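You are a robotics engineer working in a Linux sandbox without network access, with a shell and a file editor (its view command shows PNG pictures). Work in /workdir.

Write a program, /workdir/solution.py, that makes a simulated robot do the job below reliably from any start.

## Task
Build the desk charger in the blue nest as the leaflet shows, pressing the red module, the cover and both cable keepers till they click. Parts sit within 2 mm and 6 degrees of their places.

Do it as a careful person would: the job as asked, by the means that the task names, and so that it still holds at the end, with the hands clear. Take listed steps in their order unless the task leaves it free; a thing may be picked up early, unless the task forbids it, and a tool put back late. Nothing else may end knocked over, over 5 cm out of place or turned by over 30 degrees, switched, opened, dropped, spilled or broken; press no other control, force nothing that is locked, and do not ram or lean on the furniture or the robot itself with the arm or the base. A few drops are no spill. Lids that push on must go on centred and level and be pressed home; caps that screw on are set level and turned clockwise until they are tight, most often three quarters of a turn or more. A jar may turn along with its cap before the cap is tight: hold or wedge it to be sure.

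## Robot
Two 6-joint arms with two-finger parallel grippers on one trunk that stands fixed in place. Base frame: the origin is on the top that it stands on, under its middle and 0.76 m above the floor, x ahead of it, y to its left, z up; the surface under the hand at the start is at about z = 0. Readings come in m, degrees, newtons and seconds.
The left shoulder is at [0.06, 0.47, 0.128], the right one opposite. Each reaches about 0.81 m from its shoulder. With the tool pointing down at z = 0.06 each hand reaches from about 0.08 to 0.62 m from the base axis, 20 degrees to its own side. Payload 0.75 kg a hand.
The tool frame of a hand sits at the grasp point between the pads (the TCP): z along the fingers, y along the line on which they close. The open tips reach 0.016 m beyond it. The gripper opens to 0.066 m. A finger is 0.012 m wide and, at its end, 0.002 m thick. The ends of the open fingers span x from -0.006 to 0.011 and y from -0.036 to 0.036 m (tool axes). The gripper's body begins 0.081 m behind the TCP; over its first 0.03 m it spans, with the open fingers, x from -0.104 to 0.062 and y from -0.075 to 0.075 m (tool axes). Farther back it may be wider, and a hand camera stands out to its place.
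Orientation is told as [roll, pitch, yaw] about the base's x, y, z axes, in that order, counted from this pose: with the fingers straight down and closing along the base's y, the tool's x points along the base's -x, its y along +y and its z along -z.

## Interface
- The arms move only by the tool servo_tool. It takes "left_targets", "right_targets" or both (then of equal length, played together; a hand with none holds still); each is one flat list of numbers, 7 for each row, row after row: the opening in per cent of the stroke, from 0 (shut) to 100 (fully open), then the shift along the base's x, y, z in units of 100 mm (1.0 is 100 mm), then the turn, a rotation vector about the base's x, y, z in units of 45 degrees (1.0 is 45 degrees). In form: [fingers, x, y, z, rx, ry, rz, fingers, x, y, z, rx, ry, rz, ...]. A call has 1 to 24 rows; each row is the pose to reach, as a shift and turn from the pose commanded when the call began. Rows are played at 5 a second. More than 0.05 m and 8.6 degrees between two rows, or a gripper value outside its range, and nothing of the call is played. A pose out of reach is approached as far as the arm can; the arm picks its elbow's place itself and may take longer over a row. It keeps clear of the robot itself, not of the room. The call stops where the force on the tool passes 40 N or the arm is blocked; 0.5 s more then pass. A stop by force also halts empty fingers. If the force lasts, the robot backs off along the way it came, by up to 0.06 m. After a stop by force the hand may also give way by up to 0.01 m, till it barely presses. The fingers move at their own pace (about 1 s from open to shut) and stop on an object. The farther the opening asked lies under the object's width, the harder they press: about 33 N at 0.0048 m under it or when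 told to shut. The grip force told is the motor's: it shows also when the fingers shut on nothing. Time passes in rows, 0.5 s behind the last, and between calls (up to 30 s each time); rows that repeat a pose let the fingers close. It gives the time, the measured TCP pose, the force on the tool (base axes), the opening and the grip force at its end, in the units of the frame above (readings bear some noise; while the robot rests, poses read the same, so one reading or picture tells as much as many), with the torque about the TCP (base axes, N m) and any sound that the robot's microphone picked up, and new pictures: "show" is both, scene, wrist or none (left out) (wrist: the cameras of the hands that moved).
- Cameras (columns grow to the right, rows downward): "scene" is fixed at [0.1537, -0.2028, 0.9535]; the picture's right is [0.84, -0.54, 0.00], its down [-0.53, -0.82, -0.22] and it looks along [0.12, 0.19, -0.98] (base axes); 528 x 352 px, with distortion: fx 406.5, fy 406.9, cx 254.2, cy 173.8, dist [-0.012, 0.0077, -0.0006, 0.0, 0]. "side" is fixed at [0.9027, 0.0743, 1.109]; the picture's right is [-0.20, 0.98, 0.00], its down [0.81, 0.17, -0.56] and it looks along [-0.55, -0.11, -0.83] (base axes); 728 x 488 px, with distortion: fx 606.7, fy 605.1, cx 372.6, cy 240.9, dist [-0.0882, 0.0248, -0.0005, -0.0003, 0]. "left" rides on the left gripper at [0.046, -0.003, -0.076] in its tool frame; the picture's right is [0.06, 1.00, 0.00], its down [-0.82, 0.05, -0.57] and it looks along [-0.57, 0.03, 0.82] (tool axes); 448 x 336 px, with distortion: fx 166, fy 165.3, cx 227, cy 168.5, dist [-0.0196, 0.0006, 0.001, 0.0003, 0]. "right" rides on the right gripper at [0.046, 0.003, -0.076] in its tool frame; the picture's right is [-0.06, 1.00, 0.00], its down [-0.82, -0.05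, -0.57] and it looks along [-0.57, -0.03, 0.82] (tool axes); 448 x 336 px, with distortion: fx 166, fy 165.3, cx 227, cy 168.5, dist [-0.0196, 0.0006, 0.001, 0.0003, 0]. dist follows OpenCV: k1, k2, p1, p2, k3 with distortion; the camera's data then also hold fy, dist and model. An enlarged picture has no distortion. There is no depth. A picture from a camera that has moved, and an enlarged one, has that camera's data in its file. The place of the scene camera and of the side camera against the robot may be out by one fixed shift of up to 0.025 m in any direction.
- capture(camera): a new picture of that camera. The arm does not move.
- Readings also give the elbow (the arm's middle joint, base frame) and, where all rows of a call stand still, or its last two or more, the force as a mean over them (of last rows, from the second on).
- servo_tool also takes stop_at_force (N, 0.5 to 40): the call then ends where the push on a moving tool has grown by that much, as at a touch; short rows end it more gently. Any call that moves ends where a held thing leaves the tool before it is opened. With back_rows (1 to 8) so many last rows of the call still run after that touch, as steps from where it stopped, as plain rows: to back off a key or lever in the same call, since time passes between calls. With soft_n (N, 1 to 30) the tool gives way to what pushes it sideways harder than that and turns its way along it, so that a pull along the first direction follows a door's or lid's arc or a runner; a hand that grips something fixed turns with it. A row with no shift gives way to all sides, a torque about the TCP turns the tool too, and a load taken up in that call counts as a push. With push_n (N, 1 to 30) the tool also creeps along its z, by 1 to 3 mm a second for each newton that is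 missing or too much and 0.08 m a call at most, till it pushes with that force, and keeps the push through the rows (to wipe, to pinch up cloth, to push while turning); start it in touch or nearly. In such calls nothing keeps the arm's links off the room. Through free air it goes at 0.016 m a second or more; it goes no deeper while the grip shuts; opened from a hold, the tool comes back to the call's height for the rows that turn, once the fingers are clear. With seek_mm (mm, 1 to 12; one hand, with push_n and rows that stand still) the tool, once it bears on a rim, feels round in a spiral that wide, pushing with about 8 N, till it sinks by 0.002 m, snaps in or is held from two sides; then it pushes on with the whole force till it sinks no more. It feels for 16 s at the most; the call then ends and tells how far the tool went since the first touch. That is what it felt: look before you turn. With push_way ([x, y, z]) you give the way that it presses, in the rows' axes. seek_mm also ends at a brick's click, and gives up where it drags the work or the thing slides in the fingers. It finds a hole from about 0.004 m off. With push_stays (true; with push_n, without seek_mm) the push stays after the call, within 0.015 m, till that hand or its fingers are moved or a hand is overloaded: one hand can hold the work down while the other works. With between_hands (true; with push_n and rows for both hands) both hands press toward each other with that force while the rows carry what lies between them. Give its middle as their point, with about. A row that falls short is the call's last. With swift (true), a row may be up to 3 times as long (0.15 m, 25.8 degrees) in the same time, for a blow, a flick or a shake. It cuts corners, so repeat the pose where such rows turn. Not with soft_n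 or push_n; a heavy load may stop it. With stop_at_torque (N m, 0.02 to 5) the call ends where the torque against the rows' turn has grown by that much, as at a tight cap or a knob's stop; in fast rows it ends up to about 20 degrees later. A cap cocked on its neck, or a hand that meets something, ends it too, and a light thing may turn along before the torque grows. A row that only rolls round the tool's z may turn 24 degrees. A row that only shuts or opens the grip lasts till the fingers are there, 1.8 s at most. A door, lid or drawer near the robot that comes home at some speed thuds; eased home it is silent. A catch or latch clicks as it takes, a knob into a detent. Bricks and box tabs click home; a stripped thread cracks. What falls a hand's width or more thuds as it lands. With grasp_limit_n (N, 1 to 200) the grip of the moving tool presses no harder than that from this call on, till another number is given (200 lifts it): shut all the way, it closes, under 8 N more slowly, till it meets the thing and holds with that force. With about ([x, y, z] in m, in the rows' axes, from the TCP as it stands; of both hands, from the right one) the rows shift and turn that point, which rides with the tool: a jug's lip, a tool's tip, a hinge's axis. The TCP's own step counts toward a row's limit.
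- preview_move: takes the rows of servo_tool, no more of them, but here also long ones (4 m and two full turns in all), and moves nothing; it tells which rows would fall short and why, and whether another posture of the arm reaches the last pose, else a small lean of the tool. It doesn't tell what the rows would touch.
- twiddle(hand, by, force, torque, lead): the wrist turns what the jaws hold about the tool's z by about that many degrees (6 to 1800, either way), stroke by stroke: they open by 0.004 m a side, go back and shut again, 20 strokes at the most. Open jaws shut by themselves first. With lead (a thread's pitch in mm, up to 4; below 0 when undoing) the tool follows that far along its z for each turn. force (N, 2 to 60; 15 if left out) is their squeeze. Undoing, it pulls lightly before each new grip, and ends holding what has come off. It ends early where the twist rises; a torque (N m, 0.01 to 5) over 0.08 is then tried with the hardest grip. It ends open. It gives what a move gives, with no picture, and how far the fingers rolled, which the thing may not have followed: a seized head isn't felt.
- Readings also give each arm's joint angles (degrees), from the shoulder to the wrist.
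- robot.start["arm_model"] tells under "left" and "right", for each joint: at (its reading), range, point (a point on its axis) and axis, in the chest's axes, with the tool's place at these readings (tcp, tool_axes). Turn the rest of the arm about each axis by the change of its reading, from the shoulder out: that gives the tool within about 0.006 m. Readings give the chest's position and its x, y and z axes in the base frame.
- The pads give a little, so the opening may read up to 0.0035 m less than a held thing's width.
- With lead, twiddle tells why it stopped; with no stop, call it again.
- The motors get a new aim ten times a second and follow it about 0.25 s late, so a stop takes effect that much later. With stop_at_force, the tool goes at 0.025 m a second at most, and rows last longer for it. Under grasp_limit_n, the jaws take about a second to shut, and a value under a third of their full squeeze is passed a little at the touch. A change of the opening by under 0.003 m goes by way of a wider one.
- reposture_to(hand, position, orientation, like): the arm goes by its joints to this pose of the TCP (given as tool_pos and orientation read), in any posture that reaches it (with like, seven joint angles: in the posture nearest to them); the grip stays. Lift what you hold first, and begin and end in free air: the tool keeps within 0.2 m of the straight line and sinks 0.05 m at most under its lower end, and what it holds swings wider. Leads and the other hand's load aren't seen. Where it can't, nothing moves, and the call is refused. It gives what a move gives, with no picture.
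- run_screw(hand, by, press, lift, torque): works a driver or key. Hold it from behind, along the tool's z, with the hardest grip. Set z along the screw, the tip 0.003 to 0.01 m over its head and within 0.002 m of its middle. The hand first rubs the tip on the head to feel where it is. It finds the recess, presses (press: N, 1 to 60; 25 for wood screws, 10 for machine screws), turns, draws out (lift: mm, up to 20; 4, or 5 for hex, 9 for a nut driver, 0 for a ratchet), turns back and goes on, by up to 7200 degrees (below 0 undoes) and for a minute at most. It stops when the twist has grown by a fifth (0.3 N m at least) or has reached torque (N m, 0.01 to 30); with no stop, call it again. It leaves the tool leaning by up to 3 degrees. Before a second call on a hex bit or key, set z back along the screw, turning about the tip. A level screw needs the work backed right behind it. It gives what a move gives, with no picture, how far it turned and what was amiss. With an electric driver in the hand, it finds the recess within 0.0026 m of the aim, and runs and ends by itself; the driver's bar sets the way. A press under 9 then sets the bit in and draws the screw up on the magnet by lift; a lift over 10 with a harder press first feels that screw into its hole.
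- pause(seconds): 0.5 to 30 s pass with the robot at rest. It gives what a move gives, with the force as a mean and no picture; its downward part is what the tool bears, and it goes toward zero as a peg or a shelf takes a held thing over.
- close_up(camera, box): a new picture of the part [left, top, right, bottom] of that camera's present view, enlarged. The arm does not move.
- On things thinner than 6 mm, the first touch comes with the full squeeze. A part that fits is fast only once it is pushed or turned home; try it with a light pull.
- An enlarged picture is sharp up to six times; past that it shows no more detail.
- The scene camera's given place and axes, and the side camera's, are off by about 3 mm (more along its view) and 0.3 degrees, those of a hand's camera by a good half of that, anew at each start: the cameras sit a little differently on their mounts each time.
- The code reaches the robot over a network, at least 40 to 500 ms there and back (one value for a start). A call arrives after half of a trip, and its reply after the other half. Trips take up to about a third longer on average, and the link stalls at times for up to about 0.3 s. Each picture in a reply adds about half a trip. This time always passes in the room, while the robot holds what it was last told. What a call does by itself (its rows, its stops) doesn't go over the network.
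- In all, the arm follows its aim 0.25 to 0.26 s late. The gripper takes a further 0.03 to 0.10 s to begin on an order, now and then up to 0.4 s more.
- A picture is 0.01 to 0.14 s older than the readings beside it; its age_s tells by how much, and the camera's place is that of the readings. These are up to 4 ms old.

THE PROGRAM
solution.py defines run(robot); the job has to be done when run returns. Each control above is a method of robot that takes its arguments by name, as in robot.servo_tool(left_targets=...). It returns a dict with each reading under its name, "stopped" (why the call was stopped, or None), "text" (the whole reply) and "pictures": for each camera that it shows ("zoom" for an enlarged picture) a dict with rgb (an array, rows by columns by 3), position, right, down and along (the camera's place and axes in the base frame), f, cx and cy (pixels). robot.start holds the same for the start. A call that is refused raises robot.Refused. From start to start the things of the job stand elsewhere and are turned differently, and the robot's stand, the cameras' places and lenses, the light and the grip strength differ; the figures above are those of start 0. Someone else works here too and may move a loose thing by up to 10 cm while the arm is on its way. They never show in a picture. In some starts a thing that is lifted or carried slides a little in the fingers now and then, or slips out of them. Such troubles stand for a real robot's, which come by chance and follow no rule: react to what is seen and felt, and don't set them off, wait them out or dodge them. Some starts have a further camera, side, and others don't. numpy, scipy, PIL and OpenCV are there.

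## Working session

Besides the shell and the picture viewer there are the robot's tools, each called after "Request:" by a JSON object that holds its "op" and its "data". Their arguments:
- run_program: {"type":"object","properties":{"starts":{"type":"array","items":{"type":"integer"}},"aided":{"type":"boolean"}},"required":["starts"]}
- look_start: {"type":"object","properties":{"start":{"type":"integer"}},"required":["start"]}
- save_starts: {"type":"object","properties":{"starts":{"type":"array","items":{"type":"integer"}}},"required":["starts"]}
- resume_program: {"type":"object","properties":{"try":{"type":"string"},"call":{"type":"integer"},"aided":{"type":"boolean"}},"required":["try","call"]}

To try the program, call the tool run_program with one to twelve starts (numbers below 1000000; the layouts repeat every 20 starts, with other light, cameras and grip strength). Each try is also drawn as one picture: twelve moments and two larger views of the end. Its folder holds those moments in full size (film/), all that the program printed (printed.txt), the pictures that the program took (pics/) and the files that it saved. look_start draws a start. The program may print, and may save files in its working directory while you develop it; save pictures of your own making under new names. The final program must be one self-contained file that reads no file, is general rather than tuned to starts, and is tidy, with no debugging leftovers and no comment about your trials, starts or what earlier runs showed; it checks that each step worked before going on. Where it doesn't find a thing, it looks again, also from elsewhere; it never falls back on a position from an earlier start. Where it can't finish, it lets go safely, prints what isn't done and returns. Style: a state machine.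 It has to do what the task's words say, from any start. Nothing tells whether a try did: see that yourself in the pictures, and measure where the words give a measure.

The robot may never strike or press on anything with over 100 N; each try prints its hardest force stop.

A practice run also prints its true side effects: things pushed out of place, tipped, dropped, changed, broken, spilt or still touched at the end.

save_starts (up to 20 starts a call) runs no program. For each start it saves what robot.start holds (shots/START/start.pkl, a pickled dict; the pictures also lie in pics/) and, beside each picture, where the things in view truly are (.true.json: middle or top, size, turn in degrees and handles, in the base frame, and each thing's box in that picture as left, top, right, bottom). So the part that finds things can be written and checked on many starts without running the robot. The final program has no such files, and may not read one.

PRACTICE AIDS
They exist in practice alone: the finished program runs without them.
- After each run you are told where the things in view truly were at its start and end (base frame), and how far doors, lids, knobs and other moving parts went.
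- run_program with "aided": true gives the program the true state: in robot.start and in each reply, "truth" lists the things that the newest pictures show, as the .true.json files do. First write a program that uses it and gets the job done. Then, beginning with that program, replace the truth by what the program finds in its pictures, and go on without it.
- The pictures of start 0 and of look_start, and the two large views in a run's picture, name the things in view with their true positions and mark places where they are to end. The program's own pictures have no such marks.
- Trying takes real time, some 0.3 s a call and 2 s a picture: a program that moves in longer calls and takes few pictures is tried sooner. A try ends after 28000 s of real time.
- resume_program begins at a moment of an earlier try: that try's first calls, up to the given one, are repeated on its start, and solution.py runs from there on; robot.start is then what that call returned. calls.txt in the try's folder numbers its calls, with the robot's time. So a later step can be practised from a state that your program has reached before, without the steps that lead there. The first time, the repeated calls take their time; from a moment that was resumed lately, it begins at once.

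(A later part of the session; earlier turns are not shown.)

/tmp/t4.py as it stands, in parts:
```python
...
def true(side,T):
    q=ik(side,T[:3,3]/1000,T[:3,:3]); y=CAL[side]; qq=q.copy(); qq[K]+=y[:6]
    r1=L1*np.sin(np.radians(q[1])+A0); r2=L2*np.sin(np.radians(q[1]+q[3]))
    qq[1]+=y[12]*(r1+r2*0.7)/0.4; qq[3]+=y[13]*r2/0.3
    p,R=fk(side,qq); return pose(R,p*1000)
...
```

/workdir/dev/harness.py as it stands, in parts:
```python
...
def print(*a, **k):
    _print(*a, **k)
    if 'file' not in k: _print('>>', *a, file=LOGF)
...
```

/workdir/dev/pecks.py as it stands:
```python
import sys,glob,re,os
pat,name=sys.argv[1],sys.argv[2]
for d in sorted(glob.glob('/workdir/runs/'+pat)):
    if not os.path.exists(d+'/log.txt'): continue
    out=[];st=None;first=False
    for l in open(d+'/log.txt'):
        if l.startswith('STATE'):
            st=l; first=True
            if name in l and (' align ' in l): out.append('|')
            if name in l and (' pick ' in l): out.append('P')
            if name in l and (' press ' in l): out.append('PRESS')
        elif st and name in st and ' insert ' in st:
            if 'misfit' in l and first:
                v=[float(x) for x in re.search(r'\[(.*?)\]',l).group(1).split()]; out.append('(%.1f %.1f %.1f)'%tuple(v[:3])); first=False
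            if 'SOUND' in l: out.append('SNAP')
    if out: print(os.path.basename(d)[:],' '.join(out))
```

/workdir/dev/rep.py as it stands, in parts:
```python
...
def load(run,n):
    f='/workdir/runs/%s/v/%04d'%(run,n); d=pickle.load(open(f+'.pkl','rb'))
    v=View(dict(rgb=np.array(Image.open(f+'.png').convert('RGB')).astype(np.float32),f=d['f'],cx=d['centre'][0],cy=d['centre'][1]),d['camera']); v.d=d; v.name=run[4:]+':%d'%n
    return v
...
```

```bash
cd /workdir; awk '/top cover insert/{c++} c>=1' runs/023_start105/log.txt | sed -E 's/ +/ /g; s/\[ /[/g' | cut -c1-140 | head -14; echo ...;  awk '/top cover insert/{c++} c>=34' runs/023_start105/log.txt | sed -E 's/ +/ /g; s/\[ /[/g' | cut -c1-140 | head -70
```

```text
STATE 879 top cover insert t=1656 real=2257
 mv 880 r cont to [187.96 -101.62 66.99] miss [0.78 -0.93 -0.06] F [-1.6 -3.1 -1.3] w 57.7
 mv 881 r free to [187.37 -100.52 66.59] miss [0.19 0.17 -0.47] F [1. 1.8 -1.5] w 57.7
 mv 882 r cont to [187.06 -101.03 64.48] miss [-0.21 -0.27 3.43] F [-0.6 -3.5 1.4] w 57.7
 misfit [0.3 -0.02 6.51 0.02 0.15 0.05]
STATE 882 top cover insert t=1662 real=2265
 mv 883 r cont to [187.87 -98.23 68.28] miss [0.58 2.19 1.22] F [2.1 6.7 -0.5] w 57.7
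 mv 884 r free to [187.36 -100.32 67.49] miss [0.07 0.09 0.43] F [0.2 1.9 -1.3] w 57.7
 mv 885 r cont to [187.16 -100.23 64.28] miss [-0.23 0.25 3.22] F [0.1 -2.2 4.1] w 57.7
 misfit [-0.53 -0.23 6.28 0.02 0.35 0.04]
STATE 885 top cover insert t=1667 real=2272
 mv 886 r cont to [187.57 -99.23 66.78] miss [-0.03 1.64 -0.29] F [1.4 5.9 -0.2] w 57.7
 mv 887 r free to [187.26 -101.43 65.99] miss [-0.34 -0.56 -1.08] F [-2.6 -4.4 -0.9] w 57.7
 mv 888 r cont to [187.86 -100.33 64.28] miss [0.17 0.6 3.21] F [-1.9 -5.9 1.6] w 57.7
...
STATE 1074 top cover insert t=1963 real=2680
 mv 1075 r cont to [184.16 -105.86 66.19] miss [0.19 0.76 0.98] F [0.1 1.4 -1.6] w 57.3
 mv 1076 r free to [184.95 -106.86 65.8 ] miss [0.97 -0.24 0.58] F [0.1 0.3 -1.4] w 57.3
 mv 1077 r cont to [184.56 -106.36 61.89] miss [0.43 0.33 2.67] F [-1. -6.5 -0.2] w 57.3
 misfit [-0.06 0.53 5.76 0.16 0.24 -0.12]
STATE 1077 top cover insert t=1969 real=2687
 mv 1078 r cont to [184.95 -105.55 66.29] miss [1.31 1.09 1.08] F [2.9 4.3 -0.7] w 57.3
 mv 1079 r free to [183.45 -107.76 64.71] miss [-0.19 -1.12 -0.5 ] F [-0.2 0.2 -2.7] w 57.3
 mv 1080 r cont to [184.56 -105.56 60.59] miss [0.77 1.15 1.37] F [0.9 3.7 2.7] w 57.3
 misfit [-0.83 0.18 4.46 0.07 0.34 -0.4 ]
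 mv 1081 r cont to [185.24 -105.06 58.68] miss [1.01 1.19 3.56] F [-2.4 -4.8 1.1] w 57.3
 bear 4 [185.23 -105.16 58.68] F [0.9 -3.8 8. ]
 bear 9 [185.14 -105.16 58.58] F [-0.1 0.3 11.1]
 bear 15 [185.03 -105.26 58.48] F [1.3 4.7 19.3]
 track 1085 COVER OK sup [0.77 0.77] inn [-0.35 -0.86 0.2 -3.13 1.31 -0.1 ] z 3.4
 misfit [-0.86 -0.49 2.62 -0.23 -2.76 -0.28]
 mv 1087 r cont to [186.16 -103.11 73.84] miss [1.12 2.55 3.26] F [0.8 4.7 1.3] w 63.4
 mv 1088 r free to [187.49 -101.04 94.22] miss [1.33 2.07 4.38] F [4.7 6.6 0.4] w 63.4
STATE 1088 top cover check t=1987 real=2723
 mv 1089 r free to [185.52 -135.62 136.44] miss [-1.5 0.28 1.43] F [-2.7 -2. -0.9] w 63.4
 track 1090 NEST OK sup [0.74 0.74] inn [-0.07 0.25 -1.04 0.31 -0.36 0.11] z 2.9
 track 1090 COVER OK sup [0.82 0.82] inn [0.33 -0.64 0.53 0.34 1.07 -0.13] z 1.4
 mv 1091 r free to [169.32 -88.48 139.33] miss [1. 2.11 1.65] F [0.6 0.5 -0.4] w 63.4
 track 1092 NEST OK sup [0.73 0.73] inn [0.46 -0.01 0.01 -0.17 -0.07 -0.11] z 0.9
 track 1092 HOUSING NO sup [0.75] inn [-0.26 0.73 1.61 0.16 1.4 0.78] z 4.9
 track 1092 COVER OK sup [0.8 0.81] inn [-0.28 0.79 0.14 0.1 0.17 0.28] z 2.3
 misfit [-0.85 0.12 2.83 -1.31 -2.88 -0.27]
STATE 1092 top cover press t=1993 real=2729
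 mv 1093 r free to [187.1 -109.42 90.37] miss [1.11 1.82 3.64] F [0.3 0.6 -0.2] w 0.1
 mv 1094 r free to [186.7 -109.34 76.08] miss [0.7 1.91 1.35] F [0.7 3. 0.9] w 0.1
 mv 1095 r free to [187.09 -110.54 75.28] miss [1.1 0.71 0.55] F [-0.2 1.6 -0.8] w 0.1
 mv 1096 r free to [187.97 -111.74 74.08] miss [1.98 -0.49 -0.65] F [0.6 2. -2.8] w 0.1
 mv 1097 r cont to [192.44 -112.33 71.97] miss [6.45 -1.09 2.23] F [1.4 -1. 1.1] w 0.1
 bear 5 [192.17 -112.56 72.3 ] F [-0.4 -0.3 8.9]
 bear 10 [191.38 -112.88 72.32] F [0.7 -0.3 11.6]
 bear 16 [190.38 -113.29 72.27] F [0.9 -0.4 17.2]
 bear 22 [189.66 -113.59 72.5 ] F [1.5 -4.7 24.1]
 bear 28 [189.21 -113.69 72.24] F [2.1 -2.4 27.2]
 mv 1103 r cont to [189.37 -110.92 81.48] miss [3.38 0.32 1.75] F [3.4 8.9 -0.8] w 0.1
 mv 1104 r free to [188.57 -111.5 102.7 ] miss [2.58 -0.25 0.96] F [2.2 3.7 -0.6] w 65.4
 mv 1105 r free to [163.62 -103.33 137.3 ] miss [1.47 1.37 -0.09] F [0.7 6.7 -0.7] w 65.4
 track 1106 NEST OK sup [0.74 0.74] inn [0.45 -0.24 0.24 0.14 -0.38 0.1 ] z 1.4
 track 1106 HOUSING NO sup [0.51] inn [1.53 -2.95 0.48 -0.98 -1.69 -0.12] z 6.5
 track 1106 COVER OK sup [0.83 0.83] inn [-0.53 -1.28 0.43 -0.52 0.16 -0.7 ] z 1.9
 mv 1107 r free to [190.3 -130.74 138.62] miss [2.89 -0.85 0.94] F [1.9 1.8 -2. ] w 65.4
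 track 1108 NEST OK sup [0.74 0.75] inn [-0.81 0.38 -0.51 0.95 0.68 0.13] z 2.7
 track 1108 HOUSING NO sup [0.76] inn [0.32 -0.85 0.02 -2.02 -2.85 -0.32] z 8.9
 track 1108 COVER OK sup [0.69 0.69] inn [-0.02 0.06 -0.99 1.64 0.91 -0.07] z 4.6
 misfit [0.49 0.33 2.21 -2.73 -2.24 -0.98]
STATE 1108 top cover choose t=2021 real=2766
 plan 0.08 right w 58 final lean 3/2 tip [0. 0. 5.5] goal [184.95 -106.83 34.65]
STATE 1108 top cover pick t=2021 real=2766
 mv 1109 r free to [190.15 -103.49 92.69] miss [3.2 1. 2.46] F [0.2 -2.7 0.1] w 65.4
 track 1110 COVER OK sup [0.77 0.77] inn [0.7 -0.29 0.62 -1.22 -0.9 0.25] z 3.1
 mv 1111 r free to [189.46 -103.38 77.15] miss [2.85 0.92 2.61] F [-0.5 0.7 1.5] w 65.4
 mv 1112 r free to [189.06 -103.09 76.35] miss [2.46 1.22 1.82] F [0.6 -0.8 0.6] w 65.4
 mv 1113 r free to [188.26 -102.89 75.95] miss [1.66 1.42 1.42] F [0.4 0. 0.4] w 65.4
 mv 1114 r free to [187.38 -101.22 60.73] miss [0.95 3.01 2.19] F [0.9 0.8 1. ] w 65.4
 mv 1115 r free to [187.86 -102.22 58.04] miss [1.43 2.01 -0.5 ] F [2. 7.3 0.8] w 65.4
 mv 1116 r free to [185.87 -101.52 57.84] miss [-0.55 2.7 -0.7 ] F [0.5 3.1 0.2] w 65.4
 mv 1117 r free to [188.85 -103.62 56.46] miss [2.43 0.61 -2.08] F [-0.4 -0.1 -0.8] w 65.4
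 mv 1119 r cont to [189.66 -100.59 68.86] miss [0.9 2.12 0.4 ] F [0.8 3.5 0.3] w 56.7
 mv 1120 r free to [191.48 -95.85 92.57] miss [1.82 4.74 1.7 ] F [0.8 2.7 2.7] w 56.7
 track 1121 COVER OK sup [0.81 0.81] inn [0.88 0.71 0.01 -0.16 -1.09 0.83] z 2.8
STATE 1121 top cover carry t=2040 real=2786
 mv 1122 r free to [187.34 -98.53 85.05] miss [1.12 3.87 -1.72] F [-0.1 3.3 -1. ] w 56.7
STATE 1122 top cover align t=2042 real=2788
 track 1123 COVER OK sup [0.81 0.81] inn [0.15 -0.02 -0.09 -0.05 -0.04 -0.01] z 0.9
 mv 1124 r free to [233.97 -118.3 85.76] miss [2.35 2.62 -2.4 ] F [2.4 2.2 -0.3] w 56.7
 track 1125 COVER OK sup [0.79 0.78] inn [0.08 -0.01 0.03 -0. 0.05 -0.01] z 0.6
```

```bash
cd /workdir; grep -n "seek_mm\|push_n" runs/019_start9/solution.py runs/015_start2/solution.py | cut -c1-220; for n in 'main board' 'light guide' 'cooling block' 'red module' 'mains inlet' 'orange port' 'blue port' 'keeper' 'lower housing'; do echo "== $n"; python dev/pecks.py '023*' "$n" | cut -c10-330; done
```

```text
runs/019_start9/solution.py:891:        stopped = self.play([self.command] * 3, push_n=force, seek_mm=width, push_way=way.tolist())
runs/015_start2/solution.py:879:        stopped = self.play([self.command] * 3, push_n=force, seek_mm=width, push_way=way.tolist())
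== main board
101 P | (-1.1 0.2 4.8)
103 P | (1.1 -1.1 7.5) (0.4 -0.5 3.6)
105 P | (0.4 0.1 3.6)
108 P | (0.4 0.8 4.1)
== light guide
101 P | (0.2 0.5 -1.0)
103 P | (1.3 -0.0 0.4)
105 P | (0.0 0.5 -0.9)
108 P | (-0.3 0.3 0.1) P P | (0.6 1.0 3.2) (0.8 0.5 2.9) (0.3 0.2 1.0)
== cooling block
101 P P | (-0.2 0.6 0.5)
103 P P P P | (-0.0 0.2 0.0)
105 P P | (0.0 0.5 -0.0) P | (1.9 0.6 3.5) (-1.7 -0.7 -0.3)
108 P P | (0.9 -0.5 3.8) (0.6 0.1 -0.2)
== red module
101 P P | (-1.5 0.6 4.2) (-1.8 0.1 4.3) (-1.5 0.6 4.3) (-2.1 -0.0 5.0) (-3.3 0.5 4.9) (-2.3 -0.3 5.2) | (-2.0 0.7 5.5) (-2.2 -1.0 5.1) (-2.1 0.4 5.3) (0.5 -0.5 -1.3) P | SNAP (0.5 0.1 -0.3)
103 P | SNAP (-0.3 0.7 -0.3)
105 P P P | (-0.5 -1.6 2.8) PRESS
108 P | (0.2 0.7 -1.6) P | (-0.7 1.6 2.6) SNAP
== mains inlet
101 P | (0.6 0.2 9.0)
103 P | (0.2 -0.3 11.9)
105 P | (-0.5 0.1 12.5) (1.0 -0.4 9.1)
108 P | (0.3 2.7 13.0) (1.0 2.6 13.1) (0.3 0.2 8.8)
== orange port
101 P | (-1.2 0.3 8.6)
103 P | (0.2 1.7 13.7) (0.2 1.0 13.6) (-0.2 2.1 13.8) (-0.9 2.5 13.6) (0.2 2.3 13.6) (0.1 1.5 13.5) | (0.5 1.6 13.5) (-0.1 1.4 13.3) (-0.1 1.7 13.5) (-0.4 2.4 13.6) (0.4 1.6 13.3) (-0.1 2.1 13.4) | (0.5 1.3 13.4) (0.4 1.3 13.4) (-0.1 1.6 13.5) (-0.2 1.6 13.6) (-0.1 2.2 13.5) (0.1 1.5 13.5) | (0.2 2.1 13.4) (-0.5 1.1 13.
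105 P | (-0.2 0.4 8.2)
108 P | (0.6 -1.1 10.3)
== blue port
101 P | (1.4 -0.1 13.9) (-0.6 0.1 10.7)
103 P P | (0.5 1.4 12.8) (1.0 0.9 12.6) (0.4 1.0 9.5)
105 P | (-1.0 -0.1 13.2) (-0.3 -0.2 13.3) (-0.0 0.4 9.8) P | (-0.5 0.8 8.6)
108 P | (0.5 -0.4 9.0)
== keeper
101 P | SNAP (-0.5 -0.6 1.0) P | SNAP (0.6 0.2 0.7)
103 P | SNAP (0.1 -0.6 0.5) P P P | SNAP (-0.2 0.3 1.5)
108 P | (0.6 0.8 1.2) SNAP P | (1.1 0.3 3.6) SNAP (0.4 0.3 1.2)
== lower housing
100 P | (0.7 -0.0 0.4)
101 P | P | P | P | (-0.0 -0.4 1.2)
103 P | (0.5 0.8 1.1)
105 P | (0.5 0.2 1.2)
108 P | (-0.7 -0.2 0.7)
114 P | (0.7 0.4 1.1)
```

```bash
cd /workdir; sed -n 885,900p runs/019_start9/solution.py; grep -h -i "seek\|felt\|spiral\|feel" runs/01[5-9]*/log.txt runs/01[5-9]*/printed.txt 2>/dev/null | cut -c1-260 | head -30
```

```text
        lead = force * levers / self.STIFFNESS + self.friction * np.clip(levers / 0.05, -1, 1)
        aims = np.linspace(self.inverse(self.command), self.joints + self.offset(self.joints) + lead, 5)[1:]
        return self.play(list(self.forward(aims)) + [self.forward(aims[-1])])

    def seek(self, way, force, width):
        """Pushes the tool along the way, feeling round for a hole."""
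        stopped = self.play([self.command] * 3, push_n=force, seek_mm=width, push_way=way.tolist())
        self.command = self.reading
        return stopped

    def grip(self, opening, **options):
        self.opening = float(np.clip(opening, 0, self.STROKE))
        self.play([self.command] * 3, **options)

    def anchor(self):
        """Makes the commanded pose a known one again; the hand has to be in free air."""
```

```bash
cd /workdir; grep -n "\.seek(" runs/01[5-9]*/solution.py | head -5 | cut -c1-200; grep -n -B12 -A12 "\.seek(" runs/015_start2/solution.py | sed -n 1,50p | cut -c1-170; grep -h -i "stopped" runs/01[5-9]*/log.txt runs/01[5-9]*/printed.txt 2>/dev/null | cut -c1-260 | head; ls runs/015_start2 runs/017_start9
```

```text
runs/015_start2/solution.py:1690:                arm.seek(-Z, 8, 3)
runs/015_start3/solution.py:1690:                arm.seek(-Z, 8, 3)
runs/016_start2/solution.py:1695:                arm.seek(-Z, 8, 3)
runs/016_start3/solution.py:1695:                arm.seek(-Z, 8, 3)
runs/016_start7/solution.py:1695:                arm.seek(-Z, 8, 3)
1678-                                           max(0.9 * step.kind.model.size, 45) + field)
1679-            self.check_hold(view)
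1680-        return self.insert
1681-
1682-    def insert(self):
1683-        bench, step, arm = self.bench, self.step, self.bench.arm
1684-        for attempt in range(4):
1685-            hover = self.tool_for(raised(self.seat(), step.sink + 2.5))
1686-            arm.glide(hover, 2, free=attempt == 0)
1687-            arm.settle(hover, (0.5, 0.5, 1.5), 3)
1688-            arm.glide(self.tool_for(raised(self.seat(), step.sink - 4)), 1, free=False)
1689-            if self.misfit()[2] > step.sink - 1.2 and attempt > 1:
1690:                arm.seek(-Z, 8, 3)
1691-                print(arm.text[-400:])
1692-            if self.misfit()[2] < step.sink - 1.2:
1693-                arm.glide(self.tool_for(raised(self.seat(), -2)), 1.5, free=False)
1694-            view, seen = self.look_at_work(self.part.middle, max(0.9 * step.kind.model.size, 45) + 20)
1695-            self.check_hold(view)
1696-            if self.misfit()[2] < (step.sink - 1.2 if step.press else 1.0):
1697-                self.let_go(SEAT_SPARE)
1698-                return self.press if step.press else self.check
1699-        raise Trouble('it does not go in')
1700-
1701-    def press(self):
1702-        bench, step, arm = self.bench, self.step, self.bench.arm
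   STOPPED 191 stopped in row 7 (right hand): the force on the tool passed its limit at 55 N (the readings are from after the stop); the commanded pose is now the measured one
   STOPPED 193 stopped in row 12 (right hand): the force on the tool passed its limit at 41 N (the readings are from after the stop); the commanded pose is now the measured one
   STOPPED 194 stopped in row 5 (right hand): the force on the tool passed its limit at 47 N (the readings are from after the stop); the commanded pose is now the measured one
   STOPPED 195 stopped in row 6 (right hand): the force on the tool passed its limit at 47 N (the readings are from after the stop); the commanded pose is now the measured one
   STOPPED 196 stopped in row 7 (right hand): the force on the tool passed its limit at 44 N (the readings are from after the stop); the commanded pose is now the measured one
   STOPPED 198 stopped in row 11 (right hand): the force on the tool passed its limit at 40 N (the readings are from after the stop); the commanded pose is now the measured one
   STOPPED 200 stopped in row 18 (right hand): the force on the tool passed its limit at 40 N (the readings are from after the stop); the commanded pose is now the measured one
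   STOPPED 201 stopped in row 7 (right hand): the force on the tool passed its limit at 41 N (the readings are from after the stop); the commanded pose is now the measured one
   STOPPED 202 stopped in row 6 (right hand): the force on the tool passed its limit at 42 N (the readings are from after the stop); the commanded pose is now the measured one
   STOPPED 203 stopped in row 7 (right hand): the force on the tool passed its limit at 42 N (the readings are from after the stop); the commanded pose is now the measured one
runs/015_start2:
calls.txt
film
film.png
log.txt
moves.txt
pics
printed.txt
solution.py
st
v

runs/017_start9:
calls.txt
film
film.png
log.txt
moves.txt
pics
printed.txt
solution.py
st
v
```

```bash
cd /workdir; grep -l -i "first touch\|sank\|since the" runs/01*/log.txt runs/01*/printed.txt; grep -h -i "first touch\|sank\|since the" runs/01*/log.txt runs/01*/printed.txt | cut -c1-300 | head; grep -c "" runs/01[56]*/printed.txt
```

```text
runs/015_start3/log.txt
runs/016_start3/log.txt
runs/016_start7/log.txt
runs/017_start9/log.txt
runs/015_start3/printed.txt
runs/016_start3/printed.txt
runs/016_start7/printed.txt
runs/017_start9/printed.txt
the right tool went since the first touch: [-0.0023, -0.0041, 0.0004]
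the right tool went since the first touch: [0.0004, 0.0005, 0.0004]
   STOPPED 235 stopped in row 3 (right hand): it sank and bears again, or is held from two sides; the commanded pose is now the measured one
>> ['the right tool went since the first touch: [0.0013, -0.0026, -0.0049]'] clock: 414.1
>> ['the left tool went since the first touch: [-0.0004, -0.0019, -0.0046]'] clock: 134.5
>> ['the left tool went since the first touch: [0.0001, 0.0, 0.0002]'] clock: 793.8
>> ['the left tool went since the first touch: [0.0001, 0.0004, 0.0004]'] clock: 823.0
the right tool went since the first touch: [-0.0023, -0.0041, 0.0004]
the right tool went since the first touch: [0.0004, 0.0005, 0.0004]
['the right tool went since the first touch: [0.0013, -0.0026, -0.0049]'] clock: 414.1
runs/015_start2/printed.txt:3
runs/015_start3/printed.txt:21
runs/016_start2/printed.txt:2
runs/016_start3/printed.txt:12
runs/016_start7/printed.txt:8
runs/016_start9/printed.txt:14
```

```bash
cd /workdir; grep -v "^     mv" runs/023_start101/log.txt | awk '/lower housing carry/{c=1} c' | sed -E 's/ +/ /g; s/\[ /[/g' | cut -c1-130 | head -48
```

```text
STATE 41 lower housing carry t=99 real=212
STATE 43 lower housing align t=107 real=219
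 track 0044 HOUSING OK sup [0.66 0.66] inn [0.05 0.06 0.18 0.05 -0.48 -0.04] z 0.9
>> lower housing: its place is not where it was
STATE 44 lower housing recover t=107 real=220
STATE 45 lower housing carry t=111 real=223
STATE 47 lower housing put_down t=118 real=229
 track 0048 HOUSING OK sup [0.69 0.69] inn [-0.01 -0.06 0.03 -0.03 0. 0.03] z 0.3
STATE 53 lower housing review t=128 real=239
 track top TRAY OK sup [0.77] inn [-0.5 -0.96 3.98 -0.18 -0.15 -0.13] z 1.9
 nest [220.69 -29.57 10.46] moved [-0.73 -0.14 0. -0. 0. 0.19]
 nest [220.71 -29.57 10.47] moved [0.02 -0. 0.01 -0. -0. -0. ]
STATE 66 lower housing inspect t=146 real=255
STATE 66 lower housing find t=146 real=255
 adopt 0070 HOUSING [451.98 86.51 20.7 ] yaw -90.3 tilt 0.3 sup [0.74 0.77] z [20.44 20.6 ]
 misfit [-98.35 239.35 -5.26 0.21 0.28 -4.56]
STATE 70 lower housing choose t=154 real=263
 plan 0.23 left w 58 final lean 0/0 tip [-0. -0. 8.5] goal [220.71 -29.57 15.97]
STATE 70 lower housing pick t=154 real=263
 track 0072 HOUSING OK sup [0.74 0.74] inn [-0.12 0.28 0.41 -0.32 0.05 -0.13] z 1.2
 track 0082 HOUSING OK sup [0.68 0.68] inn [0.07 -1.1 0.19 -0.32 -0.28 0.15] z 2.1
STATE 82 lower housing carry t=174 real=280
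STATE 84 lower housing align t=181 real=286
 track 0085 HOUSING OK sup [0.67 0.67] inn [-0.06 0.17 0.13 0.02 -0.19 -0.05] z 1.0
>> lower housing: its place is not where it was
STATE 85 lower housing recover t=181 real=287
STATE 86 lower housing carry t=185 real=290
STATE 88 lower housing put_down t=192 real=308
 track 0089 HOUSING OK sup [0.67 0.67] inn [0.06 -0.02 0.02 0. -0.19 -0.01] z 0.5
STATE 94 lower housing review t=202 real=331
 track top TRAY OK sup [0.76] inn [-0.26 -0.35 1.79 -0.31 0.13 -0.07] z 1.8
 nest [220.29 -29.72 10.47] moved [-0.13 -0.02 0. -0. 0. 0.05]
 nest [220.27 -29.75 10.47] moved [-0.02 -0.03 0. -0. -0. -0. ]
STATE 108 lower housing inspect t=220 real=371
STATE 108 lower housing find t=220 real=371
 adopt 0112 HOUSING [451.82 84.14 21.61] yaw -90.3 tilt 1.0 sup [0.79 0.81] z [21.45 21.62]
 misfit [-95.96 239.53 -4.36 0.26 -0.96 -4.68]
STATE 112 lower housing choose t=230 real=388
 plan 0.23 left w 58 final lean 1/0 tip [0. 0. 8.5] goal [220.27 -29.75 15.97]
STATE 112 lower housing pick t=230 real=388
 track 0114 HOUSING OK sup [0.73 0.73] inn [-0.16 -0.25 0.61 -0.16 0.1 0.01] z 1.1
 track 0120 HOUSING OK sup [0.68 0.68] inn [0.03 -1.02 -0.02 -0.16 0.06 -0.03] z 2.0
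STATE 120 lower housing carry t=243 real=414
STATE 122 lower housing align t=251 real=428
 track 0123 HOUSING OK sup [0.68 0.68] inn [0.04 0.1 0.03 0.03 -0.53 -0.05] z 1.0
>> lower housing: its place is not where it was
STATE 123 lower housing recover t=251 real=430
STATE 124 lower housing carry t=254 real=437
```

```bash
cd /workdir; awk '/red module choose/{c++} c>=2' runs/023_start101/log.txt | sed -E 's/ +/ /g; s/\[ /[/g' | cut -c1-130 | grep -v "^STATE.*insert" | head -100
```

```text
STATE 343 red module choose t=686 real=1050
 mv 345 l free to [-111.53 373.75 200.93] miss [1.15 -1.69 0.39] F [2.7 0.4 -0.9] w 66.1
 plan 10.20 right w 26 final lean 30/60 tip [-0.2 -0. 21.35] goal [224.68 -14.53 24.66]
STATE 345 red module pick t=697 real=1063
 mv 348 r free to [204.96 113.42 48.79] miss [-3.46 -0.41 1.73] F [-1.5 -6.3 -0.2] w 34.9
 track 0349 MODULE OK sup [0.74 0.74] inn [0.91 0.12 -1.46 -1.77 -1.15 -0.07] z 2.3
 mv 350 r free to [208.56 115.37 31.39] miss [0.14 1.28 0.24] F [2.3 7. 0.8] w 34.9
 mv 351 r free to [208.33 114.16 17.76] miss [-0.14 0.11 2.61] F [-0.1 3.5 2.5] w 34.7
 mv 352 r free to [208.65 113.28 17.96] miss [0.18 -0.78 2.8 ] F [-1.3 -8.5 2.3] w 34.8
 mv 353 r free to [207.96 115.17 17.88] miss [-0.51 1.12 2.72] F [-1. 0. 1.8] w 34.8
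 mv 354 r free to [208.14 115.26 17.67] miss [-0.33 1.21 2.51] F [-0.7 -1.4 0.8] w 34.9
 mv 356 r cont to [205.81 112.8 22.63] miss [-0.58 -2.35 -6.91] F [-1.2 -0.7 -3.1] w 24.8
 mv 357 r free to [204.56 111.13 37.87] miss [-1.25 -1.67 -6.74] F [0.3 2.4 -2.6] w 24.8
 track 0358 MODULE OK sup [0.59 0.59] inn [0.27 0.61 -0.38 0.58 3.25 0.46] z 2.6
STATE 358 red module carry t=722 real=1098
 mv 360 r free to [225.64 -27.7 87.34] miss [-0.74 0.96 -0.52] F [-1.4 1.1 -0.4] w 24.8
STATE 360 red module align t=730 real=1111
 track 0361 MODULE OK sup [0.58 0.59] inn [0.04 0.69 -0.58 -5.62 -0.47 -0.2 ] z 2.0
 track 0361 HOUSING OK sup [0.54 0.54] inn [-0.83 0.19 0.36 -0.06 0.2 -0.09] z 1.7
 track 0361 BOARD OK sup [0.7] inn [-0.04 -0.34 0.07 -0.2 -0.21 -0.11] z 1.2
 track 0361 NEST NO sup [0.65] inn [0.47 1.77 -1.13 0.58 -0.37 -0.26] z 7.3
 mv 362 r free to [226.95 -29.96 61.89] miss [0.63 -1.08 -3.91] F [3.6 4. -3.5] w 24.8
 track 0363 MODULE OK sup [0.56 0.5 ] inn [0.32 2.37 -0.73 -8.2 -0.56 -0.51] z 8.0
 track 0363 BOARD OK sup [0.54 0.54] inn [-0.58 -0.19 0.16 -0.29 -0.04 -0.15] z 2.4
 track 0363 HOUSING OK sup [0.59] inn [-0.14 0.34 0.15 -0.26 0.08 -0.06] z 2.1
 mv 364 r cont to [225.12 -34.31 60.57] miss [-1.48 0.19 -1.65] F [2.4 3.3 -2.8] w 24.8
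 mv 365 r free to [225.92 -34.28 62.85] miss [-0.68 0.21 0.64] F [-1. -0.8 2.9] w 24.8
 mv 366 r cont to [227.09 -33.09 59.24] miss [0.5 1.38 3.02] F [1.2 3.3 0.1] w 24.8
 misfit [-1.52 0.64 4.2 0.01 0.55 -0.09]
 mv 367 r cont to [226.69 -36.21 60.77] miss [0.09 -1.71 -1.44] F [-2. -0.9 -0.6] w 24.8
 mv 368 r free to [227.01 -35.61 61.77] miss [0.41 -1.11 -0.44] F [-1.1 -0.5 0.1] w 24.8
 mv 369 r cont to [226.6 -32.88 59.35] miss [0.01 1.59 3.13] F [-0.3 0.7 1. ] w 24.8
 misfit [-1.78 0.15 4.3 0.22 0.55 0.15]
 mv 370 r cont to [226.1 -35.41 61.37] miss [-0.49 -0.91 -0.85] F [-1.1 -2.8 2.8] w 24.8
 mv 371 r free to [226.41 -35.62 60.68] miss [-0.19 -1.12 -1.53] F [-1.1 0. -2.5] w 24.8
 mv 372 r cont to [226.99 -33.18 59.34] miss [0.4 1.29 3.13] F [0.3 0.8 2.9] w 24.8
 misfit [-1.48 0.55 4.33 0.22 0.65 0.05]
 track 0373 MODULE OK sup [0.69 0.68] inn [-0.64 6.11 0.16 1.62 0.42 0.23] z 3.3
 track 0373 BOARD OK sup [0.41 0.41] inn [-0.27 -1.7 0.41 -0.06 -0.05 0.52] z 3.5
 track 0373 HOUSING OK sup [0.61] inn [0.24 -0.67 0.25 -0.21 -0.16 -0.55] z 2.8
 misfit [-5.42 0.73 4.17 -0.1 1.58 -0.24]
 mv 374 r cont to [225.83 -38.86 61.65] miss [-0.68 -1.05 -0.85] F [-1.7 -0.9 -2.1] w 24.8
 mv 375 r free to [227.05 -37.39 63.83] miss [0.54 0.41 1.33] F [0. 0.5 1.3] w 24.8
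 mv 376 r cont to [226.42 -35.94 60.22] miss [-0.08 1.85 3.72] F [-1.6 -0.7 1.4] w 24.8
 misfit [-2.13 -0.01 5.02 -0.1 0.81 0.1 ]
 mv 377 r cont to [225.74 -38.54 61.66] miss [-0.77 -0.74 -0.84] F [-2.4 0.3 1.6] w 24.8
 mv 378 r free to [225.74 -38.44 61.76] miss [-0.77 -0.64 -0.74] F [-4.1 -2.3 -0.1] w 24.8
 mv 379 r cont to [226.74 -34.64 60.22] miss [0.24 3.14 3.72] F [1.7 3.4 0.4] w 24.8
 misfit [-3.32 0.48 4.93 0.26 0.63 0.28]
 mv 380 r cont to [227.73 -38.38 62.15] miss [1.23 -0.58 -0.35] F [0.9 0.1 -1.2] w 24.8
 mv 381 r free to [226.45 -37.75 63.05] miss [-0.05 0.06 0.55] F [1.2 1.4 0.6] w 24.8
 mv 382 r cont to [226.12 -35.74 60.42] miss [-0.37 2.04 3.92] F [1.4 1.2 0.7] w 24.8
 misfit [-2.32 -0.28 5.18 -0.1 0.71 0.1 ]
 track 0383 MODULE OK sup [0.6 0.59] inn [0.7 -7.23 -0.55 -4.06 -1.08 5.62] z 5.6
 track 0383 BOARD OK sup [0.44 0.44] inn [0.1 -1.11 -0.01 -0.19 -0.03 1.03] z 2.6
 track 0383 HOUSING OK sup [0.61] inn [0.12 -0.12 0.09 -0.16 0.08 -0.31] z 1.4
 misfit [3.13 -0.41 4.5 0.41 -3.52 0.68]
 mv 384 r cont to [226.03 -35.72 72.26] miss [0.07 0.61 -0.01] F [-0.2 1.2 -2.9] w 24.8
STATE 384 red module align t=771 real=1207
 mv 385 r free to [226.51 -34.77 83.31] miss [0.35 -0.3 -1.88] F [1.5 2.5 -0.1] w 24.8
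 track 0386 MODULE OK sup [0.51 0.5 ] inn [-0.47 3.02 0.73 6.22 0.81 0.22] z 4.3
 track 0386 BOARD OK sup [0.65 0.65] inn [0.41 0.14 -0.36 -0.32 -0.11 0.12] z 2.5
 track 0386 HOUSING OK sup [0.61] inn [-0.1 0.46 -0.23 -0.09 0.32 0.01] z 1.8
 mv 387 r free to [226.94 -34.83 62.03] miss [0.68 -0.88 -2.14] F [1.6 3.3 -4.7] w 24.8
 track 0388 MODULE OK sup [0.51 0.66] inn [-1.48 5.79 0.22 0.47 0.19 -3.07] z 6.2
 track 0388 BOARD OK sup [0.47 0.47] inn [-0.14 -0.1 0.39 -0.09 -0.04 0.33] z 2.0
 track 0388 HOUSING OK sup [0.65] inn [-0.08 0.12 0.17 -0.12 0.04 0.01] z 1.4
 mv 389 r cont to [226.63 -38.8 62.08] miss [-0.87 -0.24 -0.65] F [0.7 -0.9 -1.3] w 24.8
 mv 390 r free to [228.46 -36.89 64.17] miss [0.95 1.68 1.43] F [0.8 1. 0.3] w 24.8
 mv 391 r cont to [228.02 -36.75 60.96] miss [0.53 1.79 4.23] F [-0.9 0.2 0.8] w 24.8
 misfit [-2.02 0.66 5.54 -0.05 0.82 0.01]
 mv 392 r cont to [226.96 -38.87 62.71] miss [-0.55 -0.3 -0.02] F [-1.2 -0.5 -0.3] w 24.8
 mv 393 r cont to [226.43 -36.65 60.57] miss [-1.07 1.89 3.84] F [-1.6 0. 3.4] w 24.8
 misfit [-2.24 -0.98 5.1 -0.01 0.72 0.22]
 mv 394 r cont to [228.14 -38.28 62. ] miss [0.64 0.28 -0.74] F [1.7 0.3 -1.6] w 24.8
 mv 395 r free to [227.85 -38.07 63.08] miss [0.34 0.49 0.35] F [2.4 2.7 0.8] w 24.8
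 mv 396 r cont to [227.82 -36.65 60.76] miss [0.33 1.89 4.03] F [-1. -1.2 0.4] w 24.8
 misfit [-2.14 0.44 5.34 -0.19 0.82 -0.02]
 track 0397 MODULE OK sup [0.47 0.62] inn [-0.68 2.16 0.79 24.43 3.76 6.09] z 10.5
 track 0397 BOARD OK sup [0.42 0.43] inn [0.21 -0.06 -0.35 -0.19 0.05 0.14] z 2.2
 track 0397 HOUSING OK sup [0.62] inn [-0.44 0.71 -0.06 -0.09 -0.18 0.11] z 2.8
 misfit [0.65 0.25 4.92 -0.83 25.02 2.42]
 mv 398 r cont to [224.23 -26.89 70.19] miss [-1.19 -1.07 0.82] F [-3.2 -4.7 -1.8] w 24.8
 mv 399 r free to [224.75 -26.13 68.98] miss [-0.67 -0.32 -0.39] F [1.3 2.5 0. ] w 24.8
 mv 400 r cont to [225.08 -26.26 61.14] miss [-0.33 -0.46 -2.23] F [-0.2 1. -0.1] w 24.8
 misfit [0.54 -0.46 -1.28 -0.2 -0.2 -0.04]
 mv 401 r cont to [225.88 -25.97 60.45] miss [0.47 -0.18 -0.92] F [-0.6 -1.5 0.2] w 24.8
 bear 4 [225.48 -25.56 60.65] F [-2. 0.1 6.3]
 bear 9 [224.78 -25.24 60.26] F [1.5 4.5 12.9]
 bear 15 [224.46 -25.21 59.99] F [-0.2 4. 16.5]
 track 0405 MODULE OK sup [0.54 0.55] inn [0.28 -1.78 0.4 -3.6 -0.59 -0.32] z 2.3
 track 0405 BOARD OK sup [0.69 0.69] inn [-0.23 0.53 0.33 -0.02 -0.22 0.27] z 1.5
 track 0405 HOUSING OK sup [0.56] inn [0.01 0.1 0.02 0.1 -0.02 -0.1 ] z 0.5
 track 0405 NEST OK sup [0.66] inn [-0.43 -0. 0.68 -0.21 0.31 0.02] z 3.7
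 misfit [0.69 -0.64 -2.64 0.69 -2.99 0.61]
 mv 407 r cont to [222.39 -24.75 72.22] miss [-1.17 0.28 1.2 ] F [0.1 1.6 0.1] w 30.9
 mv 408 r free to [222.26 -25.22 88.51] miss [-0.12 -0.47 0.3 ] F [-1.6 -3.2 0.8] w 30.9
STATE 408 red module check t=813 real=1323
 mv 409 r free to [224.93 -25.71 90.56] miss [-0.85 0.17 0.26] F [-2.1 -2.7 -1.7] w 66.0
 track 0410 HOUSING OK sup [0.54 0.54] inn [-0.06 0.37 0.06 0.18 -0.28 -0.01] z 1.2
```

```bash
cd /workdir; for r in runs/023_start10[1358]; do echo $r; awk '/^STATE.* choose/{n=$3" "$4} /^   adopt/{a=$0} /^   plan/{print n, $0; }' $r/log.txt | sed -E 's/ +/ /g; s/\[ /[/g; s/ goal.*//' | grep -v "top cover\|housing"| cut -c1-120; done;  awk '/red module find/{c++} c>=1' runs/023_start101/log.txt | sed -E 's/ +/ /g; s/\[ /[/g' | cut -c1-130 | grep -v "^ mv" | head -16
```

```text
runs/023_start101
main board plan 0.05 right w 21.8 final lean 0/0 tip [-20. -0. 5.]
light guide plan 0.07 left w 12 final lean 2/0 tip [-0. -0. 11.]
cooling block plan 6.51 right w 30 stage lean 0/0 tip [-1.5 -0. 17. ]
cooling block plan 4.66 right w 30 final lean 45/45 tip [0. 0. 17.]
red module plan 11.57 left w 26 stage lean 1/0 tip [-3. 0. 18.]
red module plan 10.20 right w 26 final lean 30/60 tip [-0.2 -0. 21.35]
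red module plan 1.20 right w 26 final lean 13/15 tip [-2.9 0. 18.78]
mains inlet plan 1.54 left w 26.0 final lean 15/15 tip [-0.78 -0. 13.4 ]
orange port plan 0.35 right w 18.1 final lean 0/0 tip [0. -0. 7.5]
blue port plan 1.44 right w 18.1 final lean 15/15 tip [-0. 4.45 15.52]
first cable plan 0.15 right w 14 final lean 1/1 tip [-0. 0. 6.5]
second cable plan 0.27 right w 26 final lean 0/0 tip [0. -0. 6.5]
runs/023_start103
main board plan 0.00 right w 21.8 final lean 1/0 tip [-20. -0. 5.]
light guide plan 0.07 right w 12 final lean 2/0 tip [-0. 0. 11.]
cooling block plan 6.98 left w 30 stage lean 30/30 tip [-1.3 -0. 17.75]
cooling block plan 4.97 right w 30 final lean 45/45 tip [0. 0. 17.]
cooling block plan 6.79 left w 30 stage lean 15/15 tip [-1.45 0. 16.61]
cooling block plan 4.96 right w 30 final lean 45/45 tip [-0. 0. 17.]
red module plan 0.74 right w 26 final lean 1/0 tip [3. -0. 12.]
mains inlet plan 0.84 left w 18.1 final lean 0/0 tip [-0. 0. 13.5]
orange port plan 0.88 right w 21.0 final lean 0/0 tip [0. 0. 13.5]
orange port plan 0.88 right w 21.0 final lean 0/0 tip [-0. -0. 13.5]
blue port plan 2.89 right w 18.1 stage lean 1/0 tip [0. -0. 4.5]
blue port plan 1.39 right w 18.1 final lean 15/15 tip [-0. 1.16 14.85]
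first cable plan 0.15 right w 14 final lean 0/1 tip [-0. -0. 6.5]
second cable plan 5.29 right w 26 stage lean 1/0 tip [-3. 0. 9.5]
second cable plan 3.60 right w 26 stage lean 45/45 tip [-1.06 0. 8.44]
second cable plan 0.25 right w 26 final lean 0/0 tip [-0. 0. 6.5]
runs/023_start105
main board plan 0.00 right w 21.8 final lean 1/0 tip [-20. -0. 5.]
light guide plan 0.47 right w 12 final lean 2/0 tip [-0. -0. 11.]
cooling block plan 6.48 right w 30 stage lean 0/0 tip [-3. 0. 17.]
cooling block plan 4.65 left w 30 final lean 45/45 tip [-0. -0. 17.]
red module plan 12.59 right w 26 stage lean 45/45 tip [0. 0. 13.76]
red module plan 7.59 right w 26 stage lean 5/0 tip [0. 0. 18.]
red module plan 5.78 left w 26 final lean 45/45 tip [-1.06 0. 21.18]
mains inlet plan 0.70 left w 26.0 final lean 0/0 tip [-3. -0. 13.5]
orange port plan 1.14 right w 18.1 final lean 0/0 tip [-0. -0. 13.5]
blue port plan 1.33 right w 18.1 final lean 0/0 tip [0. 0. 16.5]
cooling block plan 0.97 right w 30 final lean 9/0 tip [3. -0. 17.]
blue port plan 1.51 right w 18.1 final lean 14/13 tip [0. 1.55 16.3 ]
runs/023_start108
main board plan 0.00 left w 21.8 final lean 0/0 tip [-20. -0. 5.]
light guide plan 4.53 left w 12 final lean 44/45 tip [-1.06 -0. 15.94]
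cooling block plan 6.51 right w 30 stage lean 0/0 tip [-3. -0. 17.]
cooling block plan 5.07 left w 30 final lean 45/45 tip [-0. -0. 17.]
red module plan 6.38 left w 26 final lean 45/45 tip [1.06 -0. 16.06]
light guide plan 7.25 left w 12 stage lean 16/15 tip [-0. 0. 17.]
light guide plan 4.53 left w 12 final lean 45/45 tip [-1.02 -0.27 15.94]
red module plan 3.58 left w 26 final lean 21/30 tip [3.35 0. 17.8 ]
mains inlet plan 0.67 left w 26.0 final lean 0/0 tip [-3. -0. 13.5]
orange port plan 2.37 left w 18.1 final lean 30/30 tip [-0. 4.85 8.1 ]
blue port plan 1.58 left w 18.1 final lean 15/15 tip [-0. 4.45 15.52]
first cable plan 0.15 left w 14 final lean 0/0 tip [-0. -0. 6.5]
second cable plan 0.39 right w 26 final lean 1/0 tip [-0. 0. 6.5]
STATE 313 red module find t=622 real=952
 adopt 0319 MODULE [258.99 133.82 3.16] yaw 176.2 tilt 88.9 sup [0.71 0.8 ] z [1.13 3.47]
 misfit [-144.83 46.7 -33.11 -66.26 -69.99 -68.21]
STATE 319 red module choose t=640 real=974
 plan 11.57 left w 26 stage lean 1/0 tip [-3. 0. 18.] goal [225.5 139.53 2.95]
STATE 319 red module pick t=640 real=975
 track 0322 MODULE OK sup [0.59 0.59] inn [1.76 0.15 1. -0.58 5.4 -0.22] z 5.7
 track 0332 MODULE OK sup [0.54 0.54] inn [1.18 0.15 1.64 0.1 7.13 0.39] z 4.7
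STATE 332 red module carry t=665 real=1011
STATE 333 red module put_down t=670 real=1021
 track 0334 MODULE OK sup [0.53 0.53] inn [-0.06 -0.08 -1.27 -3.22 1.9 0.06] z 1.9
STATE 339 red module find t=680 real=1038
 adopt 0343 MODULE [218.83 131.94 2.92] yaw -80.1 tilt 90.1 sup [0.61 0.74] z [2.79 2.21]
 misfit [146.35 -6.49 -33.42 -27.44 -86.87 -27.31]
STATE 343 red module choose t=686 real=1050
 plan 10.20 right w 26 final lean 30/60 tip [-0.2 -0. 21.35] goal [224.68 -14.53 24.66]
```

```bash
cd /workdir; cat dev/t_plan.py; python - <<'E'
import json
t=json.load(open('/workdir/shots/1/pics/000_scene.true.json'))
print(t.keys()); print([x for x in t['things'] if 'nest' in x['name'] or 'hous' in x['name']])
E
```

```text
import sys; sys.path.insert(0,'/workdir/dev')
from lab import *
exec(src(*'abcdefgh'))
class R: start=pickle.load(open('/workdir/shots/0/start.pkl','rb'))
A=[Arm(R,s) for s in ('left','right')]
a=A[0]; print(a.joints, gap(a.forward(a.joints),a.reading), a.mount.round(3), a.folded(150))
tray=Thing(TRAY,pose(rot(Z*90),(395,-22,0))); nest=Thing(NEST,pose(rot(Z*70),(190,-75,0)))
things={'nest':nest}
for st in STEPS:
    t0=time.time(); g=grasps_of(st.kind); t1=time.time()
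    room=Room(tray,list(things.values()),np.zeros(Room.SHAPE,np.float32))
    seat=things[st.base].pose@st.seat
    for up in st.kind.rests:
      for yaw in (20,200):
        T=st.kind.resting(rot(Z*yaw)@aligning(up,Z),(260,130),0); t2=time.time()
        p=plan_transfer(A,st.kind,T,[seat],room,lambda a,t:0)
        if p is None: print(st.name,up,yaw,None); continue
        tool=T@p.grip; t_=p.goal@p.grip
        print(st.name[:12],len(g.poses),up.astype(int),yaw,'%.2f'%p.cost,p.arm.side,p.width,p.final,'lean %.0f/%.0f'%(180-tilt_of(tool),180-tilt_of(t_)),'tip',apply(p.grip,TIP).round(1),'goal',p.goal[:3,3].round(0),round(tilt_of(p.goal)),'%.1fs %.1fs'%(t1-t0,time.time()-t2))
    things[st.name]=Thing(st.kind,seat)
dict_keys(['time_s', 'things'])
[{'name': 'assembly nest', 'centre': [0.226, -0.028, 0.011], 'size': [0.16, 0.09, 0.021], 'yaw': -85.0, 'tilt': 0, 'foot_top_z': [0.0, 0.021], 'box': [226, 183, 299, 248]}, {'name': 'lower housing', 'centre': [0.457, 0.09, 0.02], 'size': [0.112, 0.058, 0.02], 'yaw': -90.0, 'tilt': 0, 'foot_top_z': [0.01, 0.03], 'box': [164, 138, 203, 175]}]
```

Request:
{"op": "look_start", "data": {"start": 114}}

```text
clock: 0.0
left_tool_pos: [0.3231, 0.1412, 0.2143]
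left_orientation: [0.9, 0.8, -0.4]
left_ft_force: [0.5, 0.8, -0.3]
left_ft_torque: [0.02, 0.0, 0.02]
left_grip_width: 0.0662
left_finger_force: 0.1
left_joint angles: [51.3, 13.0, 0.0, 75.7, 0.1, 92.6, 50.8]
left_elbow: [0.1374, 0.3716, 0.4082]
right_tool_pos: [0.3255, -0.1354, 0.2142]
right_orientation: [-0.9, 0.8, 0.3]
right_ft_force: [-0.8, 0.1, 0.6]
right_ft_torque: [-0.03, 0.04, 0.02]
right_grip_width: 0.0659
right_finger_force: 0.1
right_joint angles: [51.6, 14.3, 0.0, 73.9, 0.0, 93.1, 51.2]
right_elbow: [0.1415, -0.3658, 0.4018]
chest position: [0.0001, -0.0001, 0.1281]
chest axes: [[1.0, -0.0002, 0.0], [0.0002, 1.0, 0.0], [0.0, 0.0, 1.0]]
pictures: runs/024_start114/pics/000_scene.png, runs/024_start114/pics/000_right.png, runs/024_start114/pics/000_left.png, runs/024_start114/pics/000_side.png
```

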